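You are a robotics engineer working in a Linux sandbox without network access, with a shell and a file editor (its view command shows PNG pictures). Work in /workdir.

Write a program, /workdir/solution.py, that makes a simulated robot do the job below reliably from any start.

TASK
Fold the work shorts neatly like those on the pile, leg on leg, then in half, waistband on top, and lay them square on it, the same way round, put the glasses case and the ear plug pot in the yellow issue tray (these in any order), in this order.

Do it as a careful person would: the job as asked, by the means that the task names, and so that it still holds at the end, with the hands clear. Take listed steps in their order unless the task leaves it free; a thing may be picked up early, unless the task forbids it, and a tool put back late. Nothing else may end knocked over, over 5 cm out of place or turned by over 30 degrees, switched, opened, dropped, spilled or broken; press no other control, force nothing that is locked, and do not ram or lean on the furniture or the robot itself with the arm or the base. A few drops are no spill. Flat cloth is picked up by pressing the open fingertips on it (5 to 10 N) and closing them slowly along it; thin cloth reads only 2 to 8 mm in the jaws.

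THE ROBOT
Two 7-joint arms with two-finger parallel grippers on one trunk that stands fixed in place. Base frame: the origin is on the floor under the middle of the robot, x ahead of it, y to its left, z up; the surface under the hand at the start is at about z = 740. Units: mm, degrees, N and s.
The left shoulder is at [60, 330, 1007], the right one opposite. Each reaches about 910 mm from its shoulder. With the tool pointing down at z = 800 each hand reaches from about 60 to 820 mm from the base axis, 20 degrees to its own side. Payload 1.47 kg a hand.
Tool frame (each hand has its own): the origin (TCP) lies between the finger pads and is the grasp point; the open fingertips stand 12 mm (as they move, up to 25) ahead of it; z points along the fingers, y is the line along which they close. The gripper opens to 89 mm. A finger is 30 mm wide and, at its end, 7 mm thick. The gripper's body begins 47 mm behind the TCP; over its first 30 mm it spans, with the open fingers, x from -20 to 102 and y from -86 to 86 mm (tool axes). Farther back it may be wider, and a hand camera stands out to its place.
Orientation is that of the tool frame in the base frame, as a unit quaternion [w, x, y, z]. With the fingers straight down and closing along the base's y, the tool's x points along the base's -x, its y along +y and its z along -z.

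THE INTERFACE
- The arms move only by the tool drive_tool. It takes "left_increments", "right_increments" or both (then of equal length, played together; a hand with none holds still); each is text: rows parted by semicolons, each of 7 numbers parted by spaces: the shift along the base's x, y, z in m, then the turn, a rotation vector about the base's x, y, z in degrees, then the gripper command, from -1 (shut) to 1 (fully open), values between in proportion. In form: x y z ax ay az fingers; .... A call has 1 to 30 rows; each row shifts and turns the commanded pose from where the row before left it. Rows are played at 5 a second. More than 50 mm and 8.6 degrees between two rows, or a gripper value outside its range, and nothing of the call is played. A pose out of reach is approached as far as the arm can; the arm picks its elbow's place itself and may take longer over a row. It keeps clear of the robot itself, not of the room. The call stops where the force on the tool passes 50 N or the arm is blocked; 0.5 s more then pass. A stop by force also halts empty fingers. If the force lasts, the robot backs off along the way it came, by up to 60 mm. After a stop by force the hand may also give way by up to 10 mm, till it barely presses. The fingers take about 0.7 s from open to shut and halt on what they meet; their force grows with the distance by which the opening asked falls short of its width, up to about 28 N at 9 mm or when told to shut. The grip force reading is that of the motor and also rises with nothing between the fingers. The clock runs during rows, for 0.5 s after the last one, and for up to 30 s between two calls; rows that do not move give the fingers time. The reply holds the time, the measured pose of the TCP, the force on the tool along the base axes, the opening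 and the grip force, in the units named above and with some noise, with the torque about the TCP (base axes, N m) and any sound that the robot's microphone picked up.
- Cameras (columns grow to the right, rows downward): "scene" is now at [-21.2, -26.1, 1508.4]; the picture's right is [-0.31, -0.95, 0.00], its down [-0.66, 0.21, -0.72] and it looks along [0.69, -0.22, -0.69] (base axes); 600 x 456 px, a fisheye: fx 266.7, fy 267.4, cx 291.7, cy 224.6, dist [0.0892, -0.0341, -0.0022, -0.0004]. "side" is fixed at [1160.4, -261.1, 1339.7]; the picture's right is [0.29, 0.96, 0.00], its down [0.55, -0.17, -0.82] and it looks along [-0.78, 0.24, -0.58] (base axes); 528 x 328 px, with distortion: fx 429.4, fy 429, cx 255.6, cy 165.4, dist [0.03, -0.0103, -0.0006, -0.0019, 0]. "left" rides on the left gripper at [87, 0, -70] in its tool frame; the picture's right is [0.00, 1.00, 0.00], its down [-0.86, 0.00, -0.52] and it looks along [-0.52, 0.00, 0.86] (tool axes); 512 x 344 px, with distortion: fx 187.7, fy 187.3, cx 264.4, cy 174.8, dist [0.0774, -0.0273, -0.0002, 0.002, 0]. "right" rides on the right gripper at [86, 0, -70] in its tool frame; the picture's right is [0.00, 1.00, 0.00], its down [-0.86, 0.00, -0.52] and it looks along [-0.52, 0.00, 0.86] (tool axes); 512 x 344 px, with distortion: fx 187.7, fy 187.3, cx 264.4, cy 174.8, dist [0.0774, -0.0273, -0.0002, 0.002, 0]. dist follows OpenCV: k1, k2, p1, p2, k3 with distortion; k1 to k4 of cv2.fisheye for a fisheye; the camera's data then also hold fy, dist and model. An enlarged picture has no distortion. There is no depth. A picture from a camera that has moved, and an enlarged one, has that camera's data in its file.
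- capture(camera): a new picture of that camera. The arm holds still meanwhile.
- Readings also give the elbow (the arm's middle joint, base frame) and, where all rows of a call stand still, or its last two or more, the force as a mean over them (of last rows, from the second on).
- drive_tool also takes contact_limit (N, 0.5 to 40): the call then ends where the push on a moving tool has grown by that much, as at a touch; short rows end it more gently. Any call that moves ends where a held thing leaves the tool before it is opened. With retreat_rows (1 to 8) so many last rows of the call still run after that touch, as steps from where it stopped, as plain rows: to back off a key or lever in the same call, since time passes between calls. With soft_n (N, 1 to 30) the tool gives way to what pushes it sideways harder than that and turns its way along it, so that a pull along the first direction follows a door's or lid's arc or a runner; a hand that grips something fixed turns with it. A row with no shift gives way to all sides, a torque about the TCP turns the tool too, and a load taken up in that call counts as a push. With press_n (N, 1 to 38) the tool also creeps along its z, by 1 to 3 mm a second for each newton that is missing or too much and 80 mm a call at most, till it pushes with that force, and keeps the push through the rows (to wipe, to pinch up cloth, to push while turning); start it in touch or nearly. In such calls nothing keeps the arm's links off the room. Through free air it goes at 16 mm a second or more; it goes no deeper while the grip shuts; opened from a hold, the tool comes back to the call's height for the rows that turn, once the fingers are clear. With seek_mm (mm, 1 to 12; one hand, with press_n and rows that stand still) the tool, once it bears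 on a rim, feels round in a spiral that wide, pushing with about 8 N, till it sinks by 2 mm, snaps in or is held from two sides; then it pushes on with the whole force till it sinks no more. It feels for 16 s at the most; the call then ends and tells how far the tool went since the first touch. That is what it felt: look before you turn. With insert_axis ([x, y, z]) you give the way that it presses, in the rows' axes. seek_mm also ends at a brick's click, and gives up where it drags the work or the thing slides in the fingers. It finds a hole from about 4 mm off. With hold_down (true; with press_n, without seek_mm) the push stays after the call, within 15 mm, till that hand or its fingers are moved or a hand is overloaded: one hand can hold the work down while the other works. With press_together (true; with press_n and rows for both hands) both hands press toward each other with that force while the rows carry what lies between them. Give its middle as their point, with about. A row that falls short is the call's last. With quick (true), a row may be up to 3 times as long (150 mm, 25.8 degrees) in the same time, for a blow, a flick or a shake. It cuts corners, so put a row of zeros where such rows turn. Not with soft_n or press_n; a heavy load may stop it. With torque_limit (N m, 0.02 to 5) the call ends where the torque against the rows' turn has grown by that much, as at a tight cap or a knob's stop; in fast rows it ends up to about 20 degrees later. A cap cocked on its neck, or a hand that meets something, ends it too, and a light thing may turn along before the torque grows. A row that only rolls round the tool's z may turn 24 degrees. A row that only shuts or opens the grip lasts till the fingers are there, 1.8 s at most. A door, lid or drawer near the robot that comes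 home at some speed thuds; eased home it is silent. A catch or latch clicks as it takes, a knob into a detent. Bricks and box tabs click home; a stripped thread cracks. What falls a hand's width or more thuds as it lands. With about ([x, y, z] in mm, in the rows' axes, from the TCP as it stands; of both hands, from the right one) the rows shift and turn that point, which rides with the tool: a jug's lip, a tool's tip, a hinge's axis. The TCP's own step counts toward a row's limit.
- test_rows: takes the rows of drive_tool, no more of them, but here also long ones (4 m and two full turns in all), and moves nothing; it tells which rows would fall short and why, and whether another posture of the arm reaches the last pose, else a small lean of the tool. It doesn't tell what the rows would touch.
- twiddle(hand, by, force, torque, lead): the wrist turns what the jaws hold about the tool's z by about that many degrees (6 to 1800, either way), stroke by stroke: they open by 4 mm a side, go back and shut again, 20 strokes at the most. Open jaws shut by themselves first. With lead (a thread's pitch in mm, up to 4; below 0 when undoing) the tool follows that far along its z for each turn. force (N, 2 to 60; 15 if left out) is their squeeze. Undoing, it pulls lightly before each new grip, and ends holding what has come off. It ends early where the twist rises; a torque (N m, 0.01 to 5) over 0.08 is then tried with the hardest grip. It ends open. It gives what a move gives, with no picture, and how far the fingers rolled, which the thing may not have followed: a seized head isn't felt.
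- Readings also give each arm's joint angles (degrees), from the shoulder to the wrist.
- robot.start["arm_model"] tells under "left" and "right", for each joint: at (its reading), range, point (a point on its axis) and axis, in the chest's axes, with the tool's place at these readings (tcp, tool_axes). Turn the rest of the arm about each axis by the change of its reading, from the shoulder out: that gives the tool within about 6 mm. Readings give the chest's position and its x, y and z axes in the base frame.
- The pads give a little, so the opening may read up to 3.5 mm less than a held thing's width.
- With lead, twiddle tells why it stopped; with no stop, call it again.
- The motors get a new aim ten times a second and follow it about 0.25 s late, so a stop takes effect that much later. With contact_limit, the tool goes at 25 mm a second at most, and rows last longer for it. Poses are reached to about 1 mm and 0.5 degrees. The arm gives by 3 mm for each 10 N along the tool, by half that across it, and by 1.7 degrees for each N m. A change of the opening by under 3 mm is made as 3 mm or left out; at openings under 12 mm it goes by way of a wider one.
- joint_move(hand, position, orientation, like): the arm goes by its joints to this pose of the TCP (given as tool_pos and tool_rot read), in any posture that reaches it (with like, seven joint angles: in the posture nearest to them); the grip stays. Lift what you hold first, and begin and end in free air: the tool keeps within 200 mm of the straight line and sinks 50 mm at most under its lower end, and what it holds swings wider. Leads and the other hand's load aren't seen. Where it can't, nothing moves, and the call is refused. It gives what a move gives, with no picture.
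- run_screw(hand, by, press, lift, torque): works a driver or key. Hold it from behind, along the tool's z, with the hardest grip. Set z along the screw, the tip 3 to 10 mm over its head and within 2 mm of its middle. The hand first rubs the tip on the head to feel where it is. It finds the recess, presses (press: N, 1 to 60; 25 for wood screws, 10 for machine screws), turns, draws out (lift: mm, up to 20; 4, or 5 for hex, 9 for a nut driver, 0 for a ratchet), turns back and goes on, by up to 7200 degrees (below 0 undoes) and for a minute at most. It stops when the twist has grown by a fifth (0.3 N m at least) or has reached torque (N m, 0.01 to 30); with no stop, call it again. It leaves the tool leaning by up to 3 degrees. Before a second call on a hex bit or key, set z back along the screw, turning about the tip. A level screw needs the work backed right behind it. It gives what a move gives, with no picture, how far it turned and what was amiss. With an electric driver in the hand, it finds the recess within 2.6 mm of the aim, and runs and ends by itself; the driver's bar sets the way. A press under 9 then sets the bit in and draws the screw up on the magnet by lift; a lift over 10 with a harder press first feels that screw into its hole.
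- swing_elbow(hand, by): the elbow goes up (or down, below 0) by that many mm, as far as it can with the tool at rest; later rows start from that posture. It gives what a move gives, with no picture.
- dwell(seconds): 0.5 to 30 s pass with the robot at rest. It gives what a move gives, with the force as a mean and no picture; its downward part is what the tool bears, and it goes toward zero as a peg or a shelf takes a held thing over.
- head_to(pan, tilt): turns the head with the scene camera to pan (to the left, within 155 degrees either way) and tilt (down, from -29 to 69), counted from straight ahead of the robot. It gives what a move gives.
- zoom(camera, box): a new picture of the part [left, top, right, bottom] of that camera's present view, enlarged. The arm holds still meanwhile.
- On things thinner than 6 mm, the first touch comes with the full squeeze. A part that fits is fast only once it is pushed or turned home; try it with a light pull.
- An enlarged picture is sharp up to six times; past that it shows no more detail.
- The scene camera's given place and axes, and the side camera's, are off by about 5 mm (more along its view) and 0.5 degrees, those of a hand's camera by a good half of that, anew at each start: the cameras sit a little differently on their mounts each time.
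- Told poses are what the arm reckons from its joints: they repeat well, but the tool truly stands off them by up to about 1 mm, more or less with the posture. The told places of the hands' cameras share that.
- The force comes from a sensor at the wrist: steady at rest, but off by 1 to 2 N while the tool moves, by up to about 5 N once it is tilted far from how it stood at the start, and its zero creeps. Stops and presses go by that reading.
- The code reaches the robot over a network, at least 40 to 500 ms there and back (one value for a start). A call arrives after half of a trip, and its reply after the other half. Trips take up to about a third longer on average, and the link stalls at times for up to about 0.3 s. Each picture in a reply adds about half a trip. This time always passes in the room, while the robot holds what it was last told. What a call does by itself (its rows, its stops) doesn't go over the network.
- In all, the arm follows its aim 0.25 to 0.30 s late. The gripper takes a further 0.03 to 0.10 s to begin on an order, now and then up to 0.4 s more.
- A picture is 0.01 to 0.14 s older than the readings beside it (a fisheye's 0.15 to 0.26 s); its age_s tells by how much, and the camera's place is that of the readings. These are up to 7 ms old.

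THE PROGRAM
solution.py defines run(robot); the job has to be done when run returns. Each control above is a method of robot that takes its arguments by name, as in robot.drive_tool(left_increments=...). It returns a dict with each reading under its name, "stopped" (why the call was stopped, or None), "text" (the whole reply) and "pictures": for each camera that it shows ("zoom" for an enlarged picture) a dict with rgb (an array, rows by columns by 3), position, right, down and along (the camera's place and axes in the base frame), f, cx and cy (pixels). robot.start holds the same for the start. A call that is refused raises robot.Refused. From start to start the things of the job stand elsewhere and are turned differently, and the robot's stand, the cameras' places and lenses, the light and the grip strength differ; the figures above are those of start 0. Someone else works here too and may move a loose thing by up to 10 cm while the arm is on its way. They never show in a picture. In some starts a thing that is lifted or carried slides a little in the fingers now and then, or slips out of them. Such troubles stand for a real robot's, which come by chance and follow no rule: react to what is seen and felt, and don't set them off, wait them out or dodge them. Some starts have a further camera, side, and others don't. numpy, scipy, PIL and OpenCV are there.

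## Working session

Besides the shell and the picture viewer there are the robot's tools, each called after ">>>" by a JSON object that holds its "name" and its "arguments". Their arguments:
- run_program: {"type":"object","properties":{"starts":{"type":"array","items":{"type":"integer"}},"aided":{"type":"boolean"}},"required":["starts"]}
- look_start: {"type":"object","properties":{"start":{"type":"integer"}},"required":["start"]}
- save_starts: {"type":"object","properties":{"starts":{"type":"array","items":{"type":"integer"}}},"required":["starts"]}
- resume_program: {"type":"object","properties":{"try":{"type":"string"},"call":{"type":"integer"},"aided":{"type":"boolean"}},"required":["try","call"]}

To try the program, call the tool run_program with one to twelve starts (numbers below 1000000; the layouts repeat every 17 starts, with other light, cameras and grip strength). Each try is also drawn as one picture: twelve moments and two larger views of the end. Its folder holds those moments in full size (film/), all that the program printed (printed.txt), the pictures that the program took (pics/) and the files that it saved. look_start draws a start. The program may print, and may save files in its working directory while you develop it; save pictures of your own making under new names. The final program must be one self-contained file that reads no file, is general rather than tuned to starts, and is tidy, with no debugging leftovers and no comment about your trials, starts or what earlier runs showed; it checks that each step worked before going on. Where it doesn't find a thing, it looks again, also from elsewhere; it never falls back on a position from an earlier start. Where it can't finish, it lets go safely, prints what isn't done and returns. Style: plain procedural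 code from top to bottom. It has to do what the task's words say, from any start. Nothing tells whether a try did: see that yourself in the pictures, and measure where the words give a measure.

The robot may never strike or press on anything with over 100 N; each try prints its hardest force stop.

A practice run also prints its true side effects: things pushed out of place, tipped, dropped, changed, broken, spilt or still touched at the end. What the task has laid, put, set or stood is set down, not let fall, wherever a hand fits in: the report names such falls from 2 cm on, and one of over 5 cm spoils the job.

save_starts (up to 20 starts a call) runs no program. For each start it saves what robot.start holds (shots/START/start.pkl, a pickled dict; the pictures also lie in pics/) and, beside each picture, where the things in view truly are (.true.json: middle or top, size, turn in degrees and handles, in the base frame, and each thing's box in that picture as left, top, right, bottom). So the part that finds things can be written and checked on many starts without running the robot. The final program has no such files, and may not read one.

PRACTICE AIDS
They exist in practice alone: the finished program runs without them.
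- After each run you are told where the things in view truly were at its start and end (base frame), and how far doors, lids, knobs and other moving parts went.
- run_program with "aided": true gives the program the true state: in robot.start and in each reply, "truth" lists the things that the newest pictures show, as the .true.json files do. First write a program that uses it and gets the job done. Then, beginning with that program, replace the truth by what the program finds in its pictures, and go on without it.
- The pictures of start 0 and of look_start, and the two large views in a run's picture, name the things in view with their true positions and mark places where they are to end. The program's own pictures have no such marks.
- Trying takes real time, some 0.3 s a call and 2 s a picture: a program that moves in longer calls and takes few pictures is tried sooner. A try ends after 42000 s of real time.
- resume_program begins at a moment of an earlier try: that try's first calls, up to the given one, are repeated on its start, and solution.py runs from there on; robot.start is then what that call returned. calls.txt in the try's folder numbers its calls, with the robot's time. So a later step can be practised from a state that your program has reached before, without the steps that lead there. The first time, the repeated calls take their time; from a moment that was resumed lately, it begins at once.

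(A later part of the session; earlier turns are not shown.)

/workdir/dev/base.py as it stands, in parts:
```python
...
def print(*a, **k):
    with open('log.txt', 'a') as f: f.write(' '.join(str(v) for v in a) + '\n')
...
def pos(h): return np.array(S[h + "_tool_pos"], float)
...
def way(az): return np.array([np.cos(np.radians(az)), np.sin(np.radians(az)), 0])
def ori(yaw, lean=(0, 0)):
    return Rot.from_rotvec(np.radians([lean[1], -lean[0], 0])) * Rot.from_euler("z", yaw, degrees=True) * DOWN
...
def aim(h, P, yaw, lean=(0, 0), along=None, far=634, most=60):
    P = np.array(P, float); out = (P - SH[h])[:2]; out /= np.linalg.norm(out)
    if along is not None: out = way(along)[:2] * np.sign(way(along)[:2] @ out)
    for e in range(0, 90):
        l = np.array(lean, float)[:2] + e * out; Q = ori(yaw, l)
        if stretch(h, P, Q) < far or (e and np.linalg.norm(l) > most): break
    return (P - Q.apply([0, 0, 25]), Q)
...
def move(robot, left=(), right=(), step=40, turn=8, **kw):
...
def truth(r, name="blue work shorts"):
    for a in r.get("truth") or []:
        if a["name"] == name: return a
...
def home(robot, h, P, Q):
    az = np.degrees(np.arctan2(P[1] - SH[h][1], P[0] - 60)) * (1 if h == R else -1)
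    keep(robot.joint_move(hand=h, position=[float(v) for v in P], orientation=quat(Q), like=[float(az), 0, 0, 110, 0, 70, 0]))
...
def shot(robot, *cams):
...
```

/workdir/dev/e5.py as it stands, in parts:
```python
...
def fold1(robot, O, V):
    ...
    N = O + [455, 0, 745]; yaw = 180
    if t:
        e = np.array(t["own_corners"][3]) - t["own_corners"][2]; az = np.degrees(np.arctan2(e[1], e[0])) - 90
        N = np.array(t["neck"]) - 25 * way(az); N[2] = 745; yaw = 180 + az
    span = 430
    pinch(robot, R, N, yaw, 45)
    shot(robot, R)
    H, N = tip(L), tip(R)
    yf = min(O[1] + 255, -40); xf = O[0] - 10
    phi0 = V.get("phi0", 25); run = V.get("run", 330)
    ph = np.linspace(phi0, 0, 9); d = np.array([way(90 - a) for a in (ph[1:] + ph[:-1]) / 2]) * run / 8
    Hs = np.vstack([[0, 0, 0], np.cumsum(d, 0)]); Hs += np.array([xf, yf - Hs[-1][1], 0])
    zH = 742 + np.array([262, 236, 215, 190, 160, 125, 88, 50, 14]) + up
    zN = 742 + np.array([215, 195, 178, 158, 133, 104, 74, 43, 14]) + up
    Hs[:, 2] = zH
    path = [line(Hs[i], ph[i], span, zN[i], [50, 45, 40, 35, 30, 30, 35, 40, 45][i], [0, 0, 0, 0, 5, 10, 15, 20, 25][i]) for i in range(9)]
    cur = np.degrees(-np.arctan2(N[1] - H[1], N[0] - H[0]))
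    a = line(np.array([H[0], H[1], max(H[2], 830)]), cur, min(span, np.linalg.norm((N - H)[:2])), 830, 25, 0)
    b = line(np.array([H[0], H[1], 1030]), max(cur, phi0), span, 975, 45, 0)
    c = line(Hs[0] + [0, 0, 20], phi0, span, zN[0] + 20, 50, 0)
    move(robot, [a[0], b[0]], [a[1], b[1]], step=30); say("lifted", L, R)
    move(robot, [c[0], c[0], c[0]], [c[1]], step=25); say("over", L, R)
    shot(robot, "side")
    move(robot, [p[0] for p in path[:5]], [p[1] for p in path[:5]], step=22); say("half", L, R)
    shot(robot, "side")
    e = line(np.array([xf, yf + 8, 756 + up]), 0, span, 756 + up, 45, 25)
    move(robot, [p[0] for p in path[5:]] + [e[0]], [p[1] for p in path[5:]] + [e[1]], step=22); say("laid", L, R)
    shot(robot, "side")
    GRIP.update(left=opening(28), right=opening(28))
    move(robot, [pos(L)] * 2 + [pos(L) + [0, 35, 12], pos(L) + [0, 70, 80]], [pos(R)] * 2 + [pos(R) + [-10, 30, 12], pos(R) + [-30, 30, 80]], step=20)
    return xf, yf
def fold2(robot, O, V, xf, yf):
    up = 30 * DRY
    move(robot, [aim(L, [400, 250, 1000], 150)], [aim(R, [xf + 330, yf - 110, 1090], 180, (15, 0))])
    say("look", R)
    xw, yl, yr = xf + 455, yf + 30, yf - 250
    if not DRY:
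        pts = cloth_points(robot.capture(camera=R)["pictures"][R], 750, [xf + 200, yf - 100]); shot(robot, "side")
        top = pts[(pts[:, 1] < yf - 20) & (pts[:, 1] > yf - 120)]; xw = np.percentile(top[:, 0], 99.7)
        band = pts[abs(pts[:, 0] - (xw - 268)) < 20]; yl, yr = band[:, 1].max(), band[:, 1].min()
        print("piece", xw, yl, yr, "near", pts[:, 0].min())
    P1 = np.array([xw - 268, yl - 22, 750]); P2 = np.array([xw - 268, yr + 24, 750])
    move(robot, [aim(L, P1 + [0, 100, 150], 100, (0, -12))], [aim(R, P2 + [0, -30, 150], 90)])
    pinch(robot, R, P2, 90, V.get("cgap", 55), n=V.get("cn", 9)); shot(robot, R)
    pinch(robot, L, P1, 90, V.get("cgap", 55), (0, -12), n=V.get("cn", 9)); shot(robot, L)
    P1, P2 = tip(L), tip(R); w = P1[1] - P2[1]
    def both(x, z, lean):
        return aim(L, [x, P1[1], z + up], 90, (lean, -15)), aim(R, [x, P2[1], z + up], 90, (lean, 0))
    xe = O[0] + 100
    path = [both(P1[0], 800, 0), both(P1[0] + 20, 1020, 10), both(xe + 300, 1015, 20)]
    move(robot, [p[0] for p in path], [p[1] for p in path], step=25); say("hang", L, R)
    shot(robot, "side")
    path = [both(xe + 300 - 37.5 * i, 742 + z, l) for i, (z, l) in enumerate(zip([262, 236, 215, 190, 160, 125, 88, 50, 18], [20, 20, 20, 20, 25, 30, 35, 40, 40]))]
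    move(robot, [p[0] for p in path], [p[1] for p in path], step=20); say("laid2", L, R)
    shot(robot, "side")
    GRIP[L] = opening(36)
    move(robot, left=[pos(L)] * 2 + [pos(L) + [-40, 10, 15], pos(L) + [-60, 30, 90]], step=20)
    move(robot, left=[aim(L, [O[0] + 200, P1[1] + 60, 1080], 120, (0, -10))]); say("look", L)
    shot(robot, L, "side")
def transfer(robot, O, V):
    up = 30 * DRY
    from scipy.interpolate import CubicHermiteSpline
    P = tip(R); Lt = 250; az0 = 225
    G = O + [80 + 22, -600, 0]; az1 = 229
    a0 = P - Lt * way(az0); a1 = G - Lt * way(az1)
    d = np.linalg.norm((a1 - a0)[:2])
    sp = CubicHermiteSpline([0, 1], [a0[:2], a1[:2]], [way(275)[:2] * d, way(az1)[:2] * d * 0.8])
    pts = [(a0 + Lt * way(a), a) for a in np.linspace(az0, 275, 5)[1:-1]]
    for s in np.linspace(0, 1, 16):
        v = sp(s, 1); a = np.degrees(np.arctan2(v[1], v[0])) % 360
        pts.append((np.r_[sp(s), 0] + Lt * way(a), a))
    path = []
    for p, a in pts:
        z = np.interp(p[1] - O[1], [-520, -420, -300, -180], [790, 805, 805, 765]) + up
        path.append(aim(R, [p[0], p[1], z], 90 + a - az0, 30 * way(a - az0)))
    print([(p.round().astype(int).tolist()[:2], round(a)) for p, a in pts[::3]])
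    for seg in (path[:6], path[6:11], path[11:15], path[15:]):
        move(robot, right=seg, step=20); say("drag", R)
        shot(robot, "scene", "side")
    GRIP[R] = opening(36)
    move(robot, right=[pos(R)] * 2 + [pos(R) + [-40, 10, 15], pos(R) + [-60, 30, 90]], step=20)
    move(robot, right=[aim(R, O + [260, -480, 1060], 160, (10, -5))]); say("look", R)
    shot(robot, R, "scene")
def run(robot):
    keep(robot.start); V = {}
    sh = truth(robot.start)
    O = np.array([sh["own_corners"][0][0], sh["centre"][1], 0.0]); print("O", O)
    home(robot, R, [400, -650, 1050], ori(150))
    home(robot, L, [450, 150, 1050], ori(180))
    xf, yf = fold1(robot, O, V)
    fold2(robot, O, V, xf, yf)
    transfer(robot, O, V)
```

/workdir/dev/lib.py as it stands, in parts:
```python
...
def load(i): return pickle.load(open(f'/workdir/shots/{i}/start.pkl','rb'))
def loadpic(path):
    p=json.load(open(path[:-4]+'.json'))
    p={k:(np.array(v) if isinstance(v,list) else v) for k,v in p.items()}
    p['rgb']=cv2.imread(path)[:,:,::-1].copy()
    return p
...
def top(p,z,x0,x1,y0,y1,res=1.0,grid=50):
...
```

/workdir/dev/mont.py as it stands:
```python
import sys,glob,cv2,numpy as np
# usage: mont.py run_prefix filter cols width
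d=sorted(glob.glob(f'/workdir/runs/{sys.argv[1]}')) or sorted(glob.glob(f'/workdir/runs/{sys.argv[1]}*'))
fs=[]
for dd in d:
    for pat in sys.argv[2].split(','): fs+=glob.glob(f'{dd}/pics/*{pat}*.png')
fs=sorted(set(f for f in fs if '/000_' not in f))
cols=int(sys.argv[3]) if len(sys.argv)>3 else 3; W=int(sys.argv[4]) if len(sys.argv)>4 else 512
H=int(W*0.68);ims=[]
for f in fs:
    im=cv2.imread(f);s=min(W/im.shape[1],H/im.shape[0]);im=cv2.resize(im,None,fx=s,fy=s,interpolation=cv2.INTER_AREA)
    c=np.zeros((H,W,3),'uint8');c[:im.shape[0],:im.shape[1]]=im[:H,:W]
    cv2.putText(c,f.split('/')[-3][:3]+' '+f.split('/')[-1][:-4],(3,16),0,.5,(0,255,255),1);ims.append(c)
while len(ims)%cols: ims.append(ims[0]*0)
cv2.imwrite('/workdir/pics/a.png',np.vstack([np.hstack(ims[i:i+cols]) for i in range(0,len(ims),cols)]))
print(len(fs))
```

```bash
cd /workdir; python3 - <<'E'
import sys; sys.path.insert(0,'dev')
from lib import *
import glob
for f in ['002_right','005_right','007_right']:
    p=loadpic(f'runs/003_start1/pics/{f}.png'); print(f,p['position'],p['along'])
p=loadpic('runs/003_start1/pics/005_right.png')
q=loadpic('runs/003_start1/pics/007_right.png')
a=top(p,770,280,660,-860,-460,0.6); b=top(q,770,280,660,-860,-460,0.6)
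cv2.imwrite('pics/a.png',np.hstack([a,b]))
E
cat runs/003_start1/printed.txt | head -40
```

```text
002_right [ 294.1 -635.  1071.3] [ 5.163e-01  4.000e-04 -8.564e-01]
005_right [ 188.9 -634.1  992.3] [ 0.6473 -0.0015 -0.7623]
007_right [ 469.3 -307.9  953. ] [ 0.     -0.6644 -0.7474]
{'name': 'blue work shorts', 'centre': [488.0, -155.0, 743.0], 'corners': [[729.0, -353.0, 747.0], [729.0, 39.0, 751.0], [250.0, 162.0, 747.0], [250.0, -472.0, 746.0]], 'top_z': 758.0, 'own_corners': [[250.0, 162.0, 747.0], [250.0, -472.0, 746.0], [729.0, -353.0, 747.0], [729.0, 39.0, 751.0]], 'lies_open': 1.0, 'neck': [730.0, -155.0, 742.0]}
t: 4.5
left_tool_pos: [460.2, 324.4, 997.7]
left_tool_rot: [0.0, 0.0, 1.0, 0.0]
left_contact_force: [0.1, -0.2, -0.1]
left_ft_torque: [0.03, 0.02, 0.01]
left_finger_gap: 88.7
left_finger_force: 0.0
left_joint angles: [-62.5, -27.0, 54.3, 125.9, 22.8, 72.0, 161.2]
left_elbow: [48.9, 215.8, 1282.0]
right_tool_pos: [380.3, -634.6, 1001.0]
right_tool_rot: [0.0, 0.0, 1.0, 0.0]
right_contact_force: [0.5, 0.3, 0.0]
right_ft_torque: [-0.04, 0.08, 0.01]
right_finger_gap: 88.7
right_finger_force: 0.0
right_joint angles: [64.4, -73.8, -62.8, 112.2, -63.5, 107.5, -175.3]
right_elbow: [-16.0, -598.1, 1112.1]
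right joints allow a turn about the tool's z of: [360.0, 0.0]
chest position: [-0.0, -0.0, 1007.0]
chest axes: [[1.0, 0.0, 0.0], [0.0, 1.0, 0.0], [0.0, 0.0, 1.0]]
head pan, tilt: [-17.9, 64.8]
dict_keys(['stopped', 'text', 't', 'left_tool_pos', 'left_tool_rot', 'left_contact_force', 'left_ft_torque', 'left_finger_gap', 'left_finger_force', 'left_joint angles', 'left_elbow', 'right_tool_pos', 'right_tool_rot', 'right_contact_force', 'right_ft_torque', 'right_finger_gap', 'right_finger_force', 'right_joint angles', 'right_elbow', "right joints allow a turn about the tool's z of", 'chest position', 'chest axes', 'head pan, tilt', 'truth', 'pictures']) []
pile t 18.5 [470.1, -605.7, 796.0] F [-0.1, 0.5, 0.3] gap 0.0 gf 22.8 stop stopped in row 13 (right hand): the force on the tool changed by as much as was asked; the commanded pose now lies on the row's line, as far along as the tool got
t: 18.5
left_tool_pos: [460.1, 324.4, 997.7]
left_tool_rot: [0.0, 0.0, 1.0, 0.0]
left_contact_force: [0.0, 0.0, -0.2]
left_ft_torque: [0.0, -0.01, 0.01]
left_finger_gap: 88.7
left_finger_force: 0.1
left_joint angles: [-62.5, -27.0, 54.3, 125.9, 22.8, 72.0, 161.2]
left_elbow: [48.9, 215.8, 1282.0]
right_tool_pos: [470.1, -605.7, 796.0]
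right_tool_rot: [0.0, 0.0, 1.0, -0.001]
right_contact_force: [-0.1, 0.5, 0.3]
right_ft_torque: [-0.07, 0.0, 0.0]
right_finger_gap: 0.0
right_finger_force: 22.8
right_joint angles: [77.4, -92.1, -83.7, 116.2, -89.2, 96.6, -166.4]
```

View /workdir/pics/a.png

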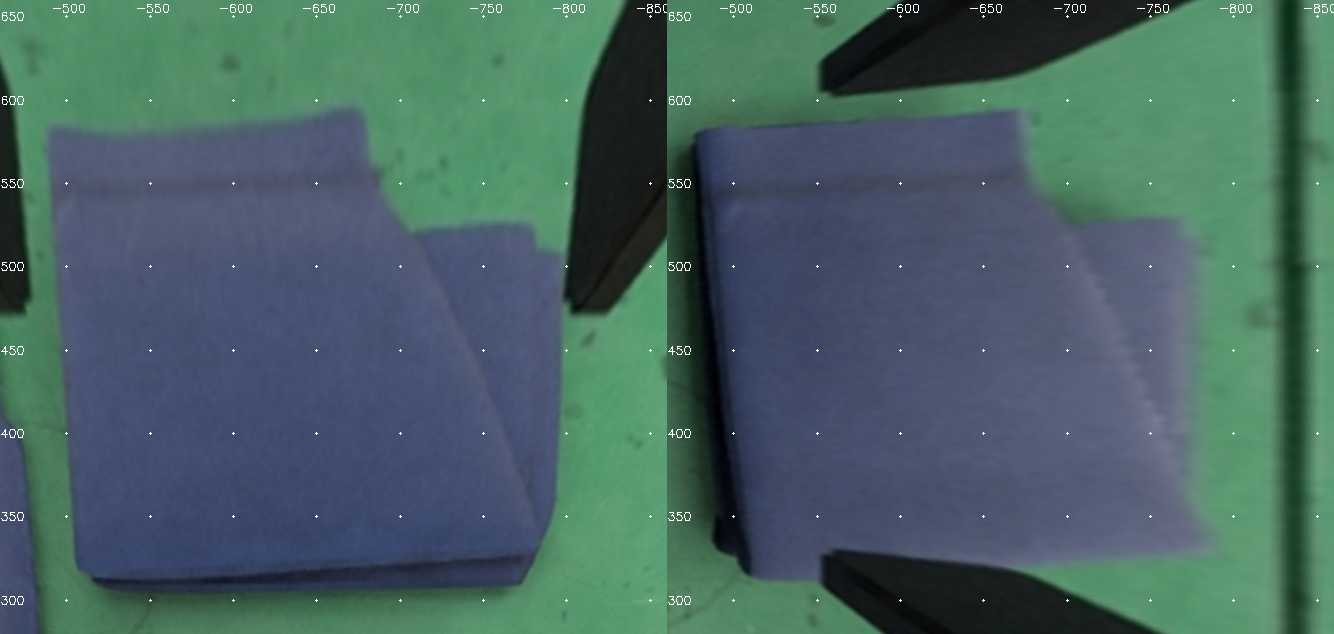

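```bash
cd /workdir; cp dev/e5.py dev/e6.py; python3 - <<'E'
s=open('dev/e6.py').read()
s=s.replace("yf = min(O[1] + 255, -40); xf = O[0] - 10","yf = min(O[1] + 255, -40); xf = max(O[0] - 10, 300)")
s=s.replace("[50, 45, 40, 35, 30, 30, 35, 40, 45][i]","[50, 45, 40, 35, 30, 30, 30, 33, 35][i]")
s=s.replace("0, span, 756 + up, 45, 25)","0, span, 756 + up, 35, 25)")
s=s.replace("""    move(robot, [aim(L, [400, 250, 1000], 150)], [aim(R, [xf + 330, yf - 110, 1090], 180, (15, 0))])
""","""    move(robot, [pos(L) + [0, 30, 120]], [pos(R) + [-30, 0, 120]])
    home(robot, L, *aim(L, [470, 200, 1000], 120))
    home(robot, R, *aim(R, [xf + 300, yf - 110, 1090], 180, (15, 0)))
""")
s=s.replace("""def transfer(robot, O, V):""","""def transfer(robot, O, V, pile, w2):""")
s=s.replace("""    G = O + [80 + 22, -600, 0]; az1 = 229
""","""    py = pile["yaw"] + 90 if "yaw" in pile else pile["turn"] + 90
    C = np.array(pile["centre"]); C[2] = 0
    G = C + (-139 + 22) * way(py) + (158 - 4 - w2) * way(py + 90); az1 = 225 + py
    print("goal", G, py)
""")
s=s.replace("""    shot(robot, L, "side")
def transfer""","""    shot(robot, L, "side")
    return yl - P2[1]
def transfer""")
s=s.replace("""    home(robot, R, [400, -650, 1050], ori(150))
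""","""    home(robot, R, *aim(R, O + [140, -480, 1020], 165))
    r = robot.capture(camera=R); pile = truth(r, "folded work shorts"); print("pile", pile)
""")
s=s.replace("""    fold2(robot, O, V, xf, yf)
    transfer(robot, O, V)""","""    w2 = fold2(robot, O, V, xf, yf)
    transfer(robot, O, V, pile, w2)""")
open('dev/e6.py','w').write(s)
E
grep -h "folded work" -r runs/*/printed.txt runs/*/log.txt runs/*/calls.txt | head -5; python3 -c "
import pickle;s=pickle.load(open('/workdir/shots/0/start.pkl','rb'));print(s.keys())"; cat shots/0/pics/000_scene.true.json | head -60
```

```text
[{'name': 'blue work shorts', 'centre': [488.0, -155.0, 743.0], 'corners': [[729.0, -353.0, 747.0], [729.0, 39.0, 751.0], [250.0, 162.0, 747.0], [250.0, -472.0, 746.0]], 'top_z': 758.0, 'own_corners': [[250.0, 162.0, 747.0], [250.0, -472.0, 746.0], [729.0, -353.0, 747.0], [729.0, 39.0, 751.0]], 'lies_open': 1.0, 'neck': [730.0, -155.0, 742.0]}, {'name': 'glasses case', 'centre': [344.0, 396.0, 756.0], 'size': [48.0, 140.0, 32.0], 'yaw': 7.0, 'tilt': 0, 'foot_top_z': [740.0, 772.0]}, {'name': 'yellow issue tray', 'top': [540.0, 265.0, 744.0], 'size': [170.0, 120.0], 'yaw': 0.0}, {'name': 'ear plug pot', 'centre': [352.0, 194.0, 756.0], 'size': [38.0, 38.0, 33.0], 'yaw': 43.0, 'tilt': 0, 'foot_top_z': [740.0, 773.0]}, {'name': 'folded work shorts', 'centre': [460.0, -652.0, 764.0], 'size': [317.0, 278.0, 16.0], 'yaw': -86.0, 'tilt': 0, 'foot_top_z': [756.0, 772.0]}, {'name': 'folded work shorts', 'centre': [443.0, -664.0, 748.0], 'size': [317.0, 278.0, 16.0], 'yaw': -88.0, 'tilt': 0, 'foot_top_z': [737.0, 758.0]}, {'name': 'issue tray', 'centre': [540.0, 265.0, 760.0], 'size': [190.0, 140.0, 40.0], 'yaw': 0.0, 'tilt': 0, 'foot_top_z': [740.0, 780.0]}]
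dict_keys(['stopped', 'text', 't', 'left_tool_pos', 'left_tool_rot', 'left_contact_force', 'left_ft_torque', 'left_finger_gap', 'left_finger_force', 'left_joint angles', 'left_elbow', 'right_tool_pos', 'right_tool_rot', 'right_contact_force', 'right_ft_torque', 'right_finger_gap', 'right_finger_force', 'right_joint angles', 'right_elbow', 'chest position', 'chest axes', 'head pan, tilt', 'pictures', 'arm_model'])
{"time_s": 0.0, "things": [{"name": "blue work shorts", "centre": [638.0, -305.0, 743.0], "corners": [[879.0, -503.0, 747.0], [879.0, -111.0, 751.0], [400.0, 12.0, 747.0], [400.0, -622.0, 746.0]], "top_z": 758.0, "own_corners": [[400.0, 12.0, 747.0], [400.0, -622.0, 746.0], [879.0, -503.0, 747.0], [879.0, -111.0, 751.0]], "lies_open": 1.0, "neck": [880.0, -305.0, 742.0], "box": [236, 197, 410, 317]}, {"name": "glasses case", "centre": [502.0, 221.0, 756.0], "size": [48.0, 140.0, 32.0], "yaw": -55.0, "tilt": 0, "foot_top_z": [740.0, 772.0], "box": [157, 287, 191, 321]}, {"name": "yellow issue tray", "top": [690.0, 115.0, 744.0], "size": [170.0, 120.0], "yaw": 0.0}, {"name": "ear plug pot", "centre": [519.0, 112.0, 756.0], "size": [38.0, 38.0, 33.0], "yaw": -174.0, "tilt": 0, "foot_top_z": [740.0, 773.0], "box": [197, 284, 211, 299]}, {"name": "issue tray", "centre": [690.0, 115.0, 760.0], "size": [190.0, 140.0, 40.0], "yaw": 0.0, "tilt": 0, "foot_top_z": [740.0, 780.0], "box": [179, 229, 221, 280]}]}
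```

```bash
cd /workdir; python3 - <<'E'
s=open('dev/e6.py').read()
s=s.replace("""pile = truth(r, "folded work shorts"); print("pile", pile)""","""pile = max([a for a in r["truth"] if a["name"] == "folded work shorts"] or [{"centre": O + [210, -497, 0], "yaw": -90}], key=lambda a: a["centre"][2]); print("pile", pile)""")
s=s.replace("""pile["yaw"] + 90 if "yaw" in pile else pile["turn"] + 90""","""pile["yaw"] + 90""")
s=s.replace("""C = np.array(pile["centre"]); C[2] = 0""","""C = np.array(pile["centre"], float); C[2] = 0""")
open('dev/e6.py','w').write(s)
E
cat dev/base.py dev/e6.py > solution.py; python3 -m py_compile solution.py
```

```text
(no output)
```

>>> {"name": "run_program", "arguments": {"starts": [1,2,14,12], "aided": true}}

```text
start 1: the program ran to its end; ended at 144 s after 68 calls; force stops 0; side effects: none; picture: runs/009_start1/film.png
truly, at the start (base frame, mm): blue work shorts middle [488.0, -155.0, 743.0], its own corners (two of the hem, then the upper outer ends) [[250.0, 162.0, 747.0], [250.0, -472.0, 746.0], [729.0, -353.0, 747.0], [729.0, 39.0, 751.0]], the middle of its top edge [730.0, -155.0, 742.0], 100% lying open; glasses case middle [344.0, 396.0, 756.0], turned 7.0 degrees; yellow issue tray top [540.0, 265.0, 744.0], turned 0.0 degrees; ear plug pot middle [352.0, 194.0, 756.0], turned 43.0 degrees; issue tray middle [540.0, 265.0, 760.0], turned 0.0 degrees
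truly, at the end (base frame, mm): blue work shorts middle [468.0, -652.0, 782.0], its own corners (two of the hem, then the upper outer ends) [[550.0, -812.0, 789.0], [533.0, -806.0, 771.0], [589.0, -748.0, 778.0], [603.0, -728.0, 753.0]], the middle of its top edge [632.0, -565.0, 791.0], 30% lying open; glasses case middle [344.0, 396.0, 756.0], turned 7.0 degrees; yellow issue tray top [540.0, 265.0, 744.0], turned 0.0 degrees; ear plug pot middle [352.0, 194.0, 756.0], turned 43.0 degrees; folded work shorts middle [460.0, -652.0, 764.0], turned -86.0 degrees; folded work shorts middle [443.0, -664.0, 748.0], turned -88.0 degrees; issue tray middle [540.0, 265.0, 760.0], turned 0.0 degrees

start 2: the program ran to its end; ended at 126 s after 69 calls; force stops 0; side effects: none; picture: runs/009_start2/film.png
truly, at the start (base frame, mm): blue work shorts middle [588.0, -205.0, 743.0], its own corners (two of the hem, then the upper outer ends) [[350.0, 112.0, 747.0], [350.0, -522.0, 746.0], [829.0, -403.0, 747.0], [829.0, -11.0, 751.0]], the middle of its top edge [830.0, -205.0, 742.0], 100% lying open; glasses case middle [447.0, 172.0, 756.0], turned 64.0 degrees; yellow issue tray top [640.0, 215.0, 744.0], turned 0.0 degrees; ear plug pot middle [429.0, 270.0, 756.0], turned 2.0 degrees; issue tray middle [640.0, 215.0, 760.0], turned 0.0 degrees
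truly, at the end (base frame, mm): blue work shorts middle [629.0, -426.0, 752.0], its own corners (two of the hem, then the upper outer ends) [[795.0, -476.0, 755.0], [734.0, -493.0, 741.0], [783.0, -383.0, 765.0], [780.0, -375.0, 744.0]], the middle of its top edge [663.0, -232.0, 755.0], 29% lying open; glasses case middle [447.0, 172.0, 756.0], turned 64.0 degrees; yellow issue tray top [640.0, 215.0, 744.0], turned 0.0 degrees; ear plug pot middle [429.0, 270.0, 756.0], turned 2.0 degrees; folded work shorts middle [520.0, -724.0, 764.0], turned -92.0 degrees; folded work shorts middle [500.0, -734.0, 748.0], turned -95.0 degrees; issue tray middle [640.0, 215.0, 760.0], turned 0.0 degrees

start 14: the program ran to its end; ended at 143 s after 69 calls; force stops 0; side effects: none; picture: runs/009_start14/film.png
truly, at the start (base frame, mm): blue work shorts middle [488.0, -355.0, 743.0], its own corners (two of the hem, then the upper outer ends) [[250.0, -38.0, 747.0], [250.0, -672.0, 746.0], [729.0, -553.0, 747.0], [729.0, -161.0, 751.0]], the middle of its top edge [730.0, -355.0, 742.0], 100% lying open; glasses case middle [377.0, 141.0, 756.0], turned 179.0 degrees; yellow issue tray top [540.0, 65.0, 744.0], turned 0.0 degrees; ear plug pot middle [286.0, 70.0, 756.0], turned 35.0 degrees; issue tray middle [540.0, 65.0, 760.0], turned 0.0 degrees
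truly, at the end (base frame, mm): blue work shorts middle [535.0, -777.0, 774.0], its own corners (two of the hem, then the upper outer ends) [[567.0, -685.0, 742.0], [544.0, -1006.0, 768.0], [593.0, -956.0, 772.0], [727.0, -724.0, 741.0]], the middle of its top edge [659.0, -774.0, 784.0], 44% lying open; glasses case middle [377.0, 141.0, 756.0], turned 179.0 degrees; yellow issue tray top [540.0, 65.0, 744.0], turned 0.0 degrees; ear plug pot middle [286.0, 70.0, 756.0], turned 35.0 degrees; folded work shorts middle [478.0, -853.0, 764.0], turned -95.0 degrees; folded work shorts middle [459.0, -858.0, 748.0], turned -98.0 degrees; issue tray middle [540.0, 65.0, 760.0], turned 0.0 degrees

start 12: the program ran to its end; ended at 139 s after 69 calls; force stops 0; side effects: none; picture: runs/009_start12/film.png
truly, at the start (base frame, mm): blue work shorts middle [638.0, -355.0, 743.0], its own corners (two of the hem, then the upper outer ends) [[400.0, -38.0, 747.0], [400.0, -672.0, 746.0], [879.0, -553.0, 747.0], [879.0, -161.0, 751.0]], the middle of its top edge [880.0, -355.0, 742.0], 100% lying open; glasses case middle [476.0, 131.0, 756.0], turned -34.0 degrees; yellow issue tray top [690.0, 65.0, 744.0], turned 0.0 degrees; ear plug pot middle [389.0, 11.0, 756.0], turned 172.0 degrees; issue tray middle [690.0, 65.0, 760.0], turned 0.0 degrees
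truly, at the end (base frame, mm): blue work shorts middle [674.0, -775.0, 775.0], its own corners (two of the hem, then the upper outer ends) [[666.0, -712.0, 741.0], [675.0, -993.0, 773.0], [728.0, -922.0, 803.0], [867.0, -736.0, 748.0]], the middle of its top edge [800.0, -769.0, 766.0], 40% lying open; glasses case middle [476.0, 131.0, 756.0], turned -34.0 degrees; yellow issue tray top [690.0, 65.0, 744.0], turned 0.0 degrees; ear plug pot middle [389.0, 11.0, 756.0], turned 172.0 degrees; folded work shorts middle [613.0, -863.0, 764.0], turned -99.0 degrees; folded work shorts middle [595.0, -865.0, 748.0], turned -101.0 degrees; issue tray middle [690.0, 65.0, 760.0], turned 0.0 degrees
```

```bash
cd /workdir; cat runs/009_start1/log.txt | cut -c1-190; python3 dev/mont.py 009_start1 side,right,left,scene 5 380
```

```text
O [ 250. -155.    0.]
pile {'name': 'folded work shorts', 'centre': [460.0, -652.0, 764.0], 'size': [317.0, 278.0, 16.0], 'yaw': -86.0, 'tilt': 0, 'foot_top_z': [756.0, 772.0]}
pinched lean 0 l t 24.3 tip [279, -155, 742] F [0.5, 1.4, 7.0] gap 0.0 gf 12.0 j [35, 34, 32, 113, -27, 41, 84]
STOP stopped in row 1 (left hand): the held thing left the tool; the commanded pose is now the 
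pinched lean 0 l t 37.8 tip [279, -156, 743] F [0.8, 0.1, 6.8] gap 8.8 gf 3.5 j [36, 33, 32, 113, -27, 41, 84]
  own [[214.0, 91.0, 744.0], [221.0, -412.0, 749.0], [711.0, -354.0, 745.0], [706.0, 41.0, 750.0]] neck [726.0, -155.0, 742.0] c [476.0, -158.0, 743.0] top 771.0 open 0.94
  own [[214.0, 91.0, 744.0], [221.0, -412.0, 749.0], [711.0, -354.0, 745.0], [706.0, 41.0, 750.0]] neck [726.0, -155.0, 742.0] c [476.0, -158.0, 743.0] top 771.0 open 0.94
pinched lean 0 r t 49.7 tip [702, -155, 743] F [-0.9, 0.1, 7.0] gap 5.2 gf 25.2 j [16, 52, -1, 72, 1, 55, 14]
  own [[222.0, 93.0, 743.0], [229.0, -414.0, 745.0], [718.0, -334.0, 746.0], [713.0, 22.0, 750.0]] neck [726.0, -153.0, 759.0] c [479.0, -158.0, 744.0] top 773.0 open 0.9
lifted l t 53.4 tip [279, -156, 1030] F [3.1, -2.8, -2.4] gap 5.9 gf 25.7 j [-42, 38, 105, 125, 0, 38, 33]
lifted r t 53.4 tip [666, -337, 970] F [-1.6, 1.5, -0.6] gap 5.2 gf 25.0 j [6, 27, -9, 76, 4, 77, 22]
over l t 56.5 tip [301, -359, 1024] F [3.4, -2.4, -2.4] gap 5.9 gf 25.4 j [16, 46, 65, 85, -3, 37, 36]
over r t 56.5 tip [690, -542, 977] F [-2.1, 1.1, -0.4] gap 5.2 gf 25.7 j [-14, 44, -11, 48, 8, 88, 3]
  own [[239.0, -323.0, 774.0], [226.0, -358.0, 783.0], [657.0, -580.0, 809.0], [688.0, -529.0, 800.0]] neck [713.0, -551.0, 991.0] c [474.0, -447.0, 898.0] top 1035.0 open 0.13
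half l t 61.4 tip [352, -203, 902] F [2.6, -1.8, -1.7] gap 5.6 gf 25.2 j [-1, 28, 61, 115, -4, 30, 43]
half r t 61.4 tip [773, -297, 876] F [-2.1, 0.3, 0.2] gap 5.2 gf 24.7 j [8, 53, -8, 51, 2, 72, 16]
  own [[265.0, -322.0, 741.0], [263.0, -340.0, 742.0], [748.0, -397.0, 757.0], [754.0, -384.0, 742.0]] neck [796.0, -299.0, 892.0] c [539.0, -285.0, 801.0] top 917.0 open 0.32
laid l t 66.7 tip [299, -33, 757] F [2.0, -1.7, -0.9] gap 5.6 gf 25.1 j [-24, 32, 65, 158, -3, -13, 35]
laid r t 66.7 tip [730, -31, 756] F [-0.2, 0.7, 0.5] gap 5.2 gf 24.5 j [38, 68, -15, 48, -12, 62, 37]
  own [[259.0, -280.0, 741.0], [263.0, -288.0, 754.0], [742.0, -198.0, 770.0], [745.0, -196.0, 746.0]] neck [750.0, -24.0, 775.0] c [509.0, -130.0, 746.0] top 775.0 open 0.48
look r t 78.8 tip [599, -150, 1090] F [0.5, 0.6, 0.2] gap 28.1 gf 0.1 j [38, 6, -19, 91, -3, 70, 21]
  own [[260.0, -280.0, 741.0], [263.0, -289.0, 754.0], [743.0, -200.0, 767.0], [745.0, -196.0, 746.0]] neck [755.0, -10.0, 756.0] c [509.0, -130.0, 746.0] top 767.0 open 0.49
piece 752.0 6.0 -270.0 near 262.0
pinched lean 0 r t 92.1 tip [487, -245, 746] F [0.0, 1.3, 9.3] gap 8.5 gf 27.8 j [30, 15, -18, 136, 9, 30, 94]
  own [[284.0, -296.0, 742.0], [297.0, -310.0, 753.0], [728.0, -214.0, 767.0], [739.0, -202.0, 746.0]] neck [754.0, -25.0, 763.0] c [512.0, -135.0, 746.0] top 769.0 open 0.48
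pinched lean 11 l t 101.2 tip [488, -29, 747] F [1.8, -0.4, 9.3] gap 7.9 gf 26.7 j [41, 29, -4, 116, 24, 29, -72]
  own [[283.0, -288.0, 742.0], [295.0, -295.0, 756.0], [724.0, -201.0, 766.0], [734.0, -189.0, 746.0]] neck [735.0, -13.0, 766.0] c [511.0, -131.0, 746.0] top 777.0 open 0.46
  short left 9 aim [ 642.  -23. 1038.] at [638.9, -21.3, 1029.6] [38.9, 22.5, -10.3, 85.9, 8.8, 48.6, -64.7]
hang l t 106.3 tip [647, -27, 1007] F [0.3, -1.2, -1.8] gap 6.8 gf 23.5 j [39, 22, -10, 86, 9, 49, -65]
hang r t 106.3 tip [650, -245, 1013] F [-0.1, 2.0, -1.2] gap 7.2 gf 25.7 j [27, 7, -18, 104, -1, 50, 100]
  own [[659.0, -284.0, 803.0], [622.0, -296.0, 819.0], [675.0, -213.0, 781.0], [638.0, -195.0, 758.0]] neck [695.0, -36.0, 762.0] c [647.0, -133.0, 902.0] top 1033.0 open 0.08
laid2 l t 113.8 tip [350, -28, 760] F [1.1, -0.7, -0.4] gap 6.8 gf 22.7 j [70, 12, -13, 144, -116, 24, 80]
laid2 r t 113.8 tip [349, -245, 761] F [0.8, 1.8, -0.3] gap 6.8 gf 25.2 j [148, 51, -74, 170, 148, 17, 25]
  own [[556.0, -279.0, 749.0], [517.0, -289.0, 742.0], [586.0, -199.0, 773.0], [604.0, -187.0, 745.0]] neck [602.0, -17.0, 770.0] c [451.0, -129.0, 750.0] top 781.0 open 0.3
look l t 119.9 tip [450, 30, 1081] F [0.2, -0.5, -0.4] gap 35.6 gf 0.0 j [90, -4, -55, 98, 5, 78, -26]
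  own [[556.0, -279.0, 749.0], [517.0, -289.0, 742.0], [587.0, -201.0, 771.0], [604.0, -187.0, 745.0]] neck [604.0, -16.0, 765.0] c [452.0, -129.0, 750.0] top 776.0 open 0.3
goal [ 350.02347452 -756.52609504    0.        ] 4.0
[([392, -279], 238), ([548, -317], 275), ([573, -422], 278), ([580, -535], 276), ([560, -646], 270), ([490, -736], 256), ([350, -757], 229)]
drag r t 124.8 tip [566, -385, 781] F [-0.2, 2.2, -1.7] gap 6.5 gf 23.1 j [51, 54, -78, 125, 91, 78, -35]
  own [[714.0, -244.0, 749.0], [698.0, -279.0, 742.0], [672.0, -171.0, 766.0], [670.0, -151.0, 745.0]] neck [534.0, -47.0, 767.0] c [531.0, -237.0, 752.0] top 801.0 open 0.31
drag r t 128.6 tip [578, -573, 805] F [-0.1, 2.6, -0.7] gap 6.5 gf 23.5 j [18, 59, -74, 102, 86, 89, -40]
  own [[733.0, -447.0, 748.0], [714.0, -477.0, 741.0], [697.0, -370.0, 766.0], [696.0, -350.0, 744.0]] neck [567.0, -239.0, 768.0] c [553.0, -425.0, 759.0] top 824.0 open 0.3
drag r t 132.0 tip [520, -710, 790] F [0.1, 1.7, -0.6] gap 6.8 gf 23.5 j [-1, 64, -72, 95, 88, 90, -39]
  own [[708.0, -637.0, 748.0], [683.0, -653.0, 741.0], [704.0, -566.0, 758.0], [707.0, -543.0, 744.0]] neck [633.0, -390.0, 761.0] c [553.0, -557.0, 772.0] top 809.0 open 0.29
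drag r t 136.0 tip [351, -757, 790] F [1.2, 2.8, 0.1] gap 6.5 gf 23.4 j [2, 59, -81, 123, 93, 83, -35]
  own [[550.0, -812.0, 789.0], [533.0, -806.0, 771.0], [588.0, -748.0, 780.0], [603.0, -729.0, 755.0]] neck [632.0, -566.0, 792.0] c [467.0, -652.0, 782.0] top 809.0 open 0.3
look r t 142.7 tip [510, -635, 1060] F [-0.4, 1.2, -0.5] gap 35.6 gf 0.0 j [30, 56, -110, 93, 62, 97, -51]
  own [[550.0, -812.0, 789.0], [533.0, -806.0, 771.0], [589.0, -748.0, 778.0], [603.0, -728.0, 753.0]] neck [632.0, -565.0, 791.0] c [468.0, -652.0, 782.0] top 808.0 open 0.3
26
```

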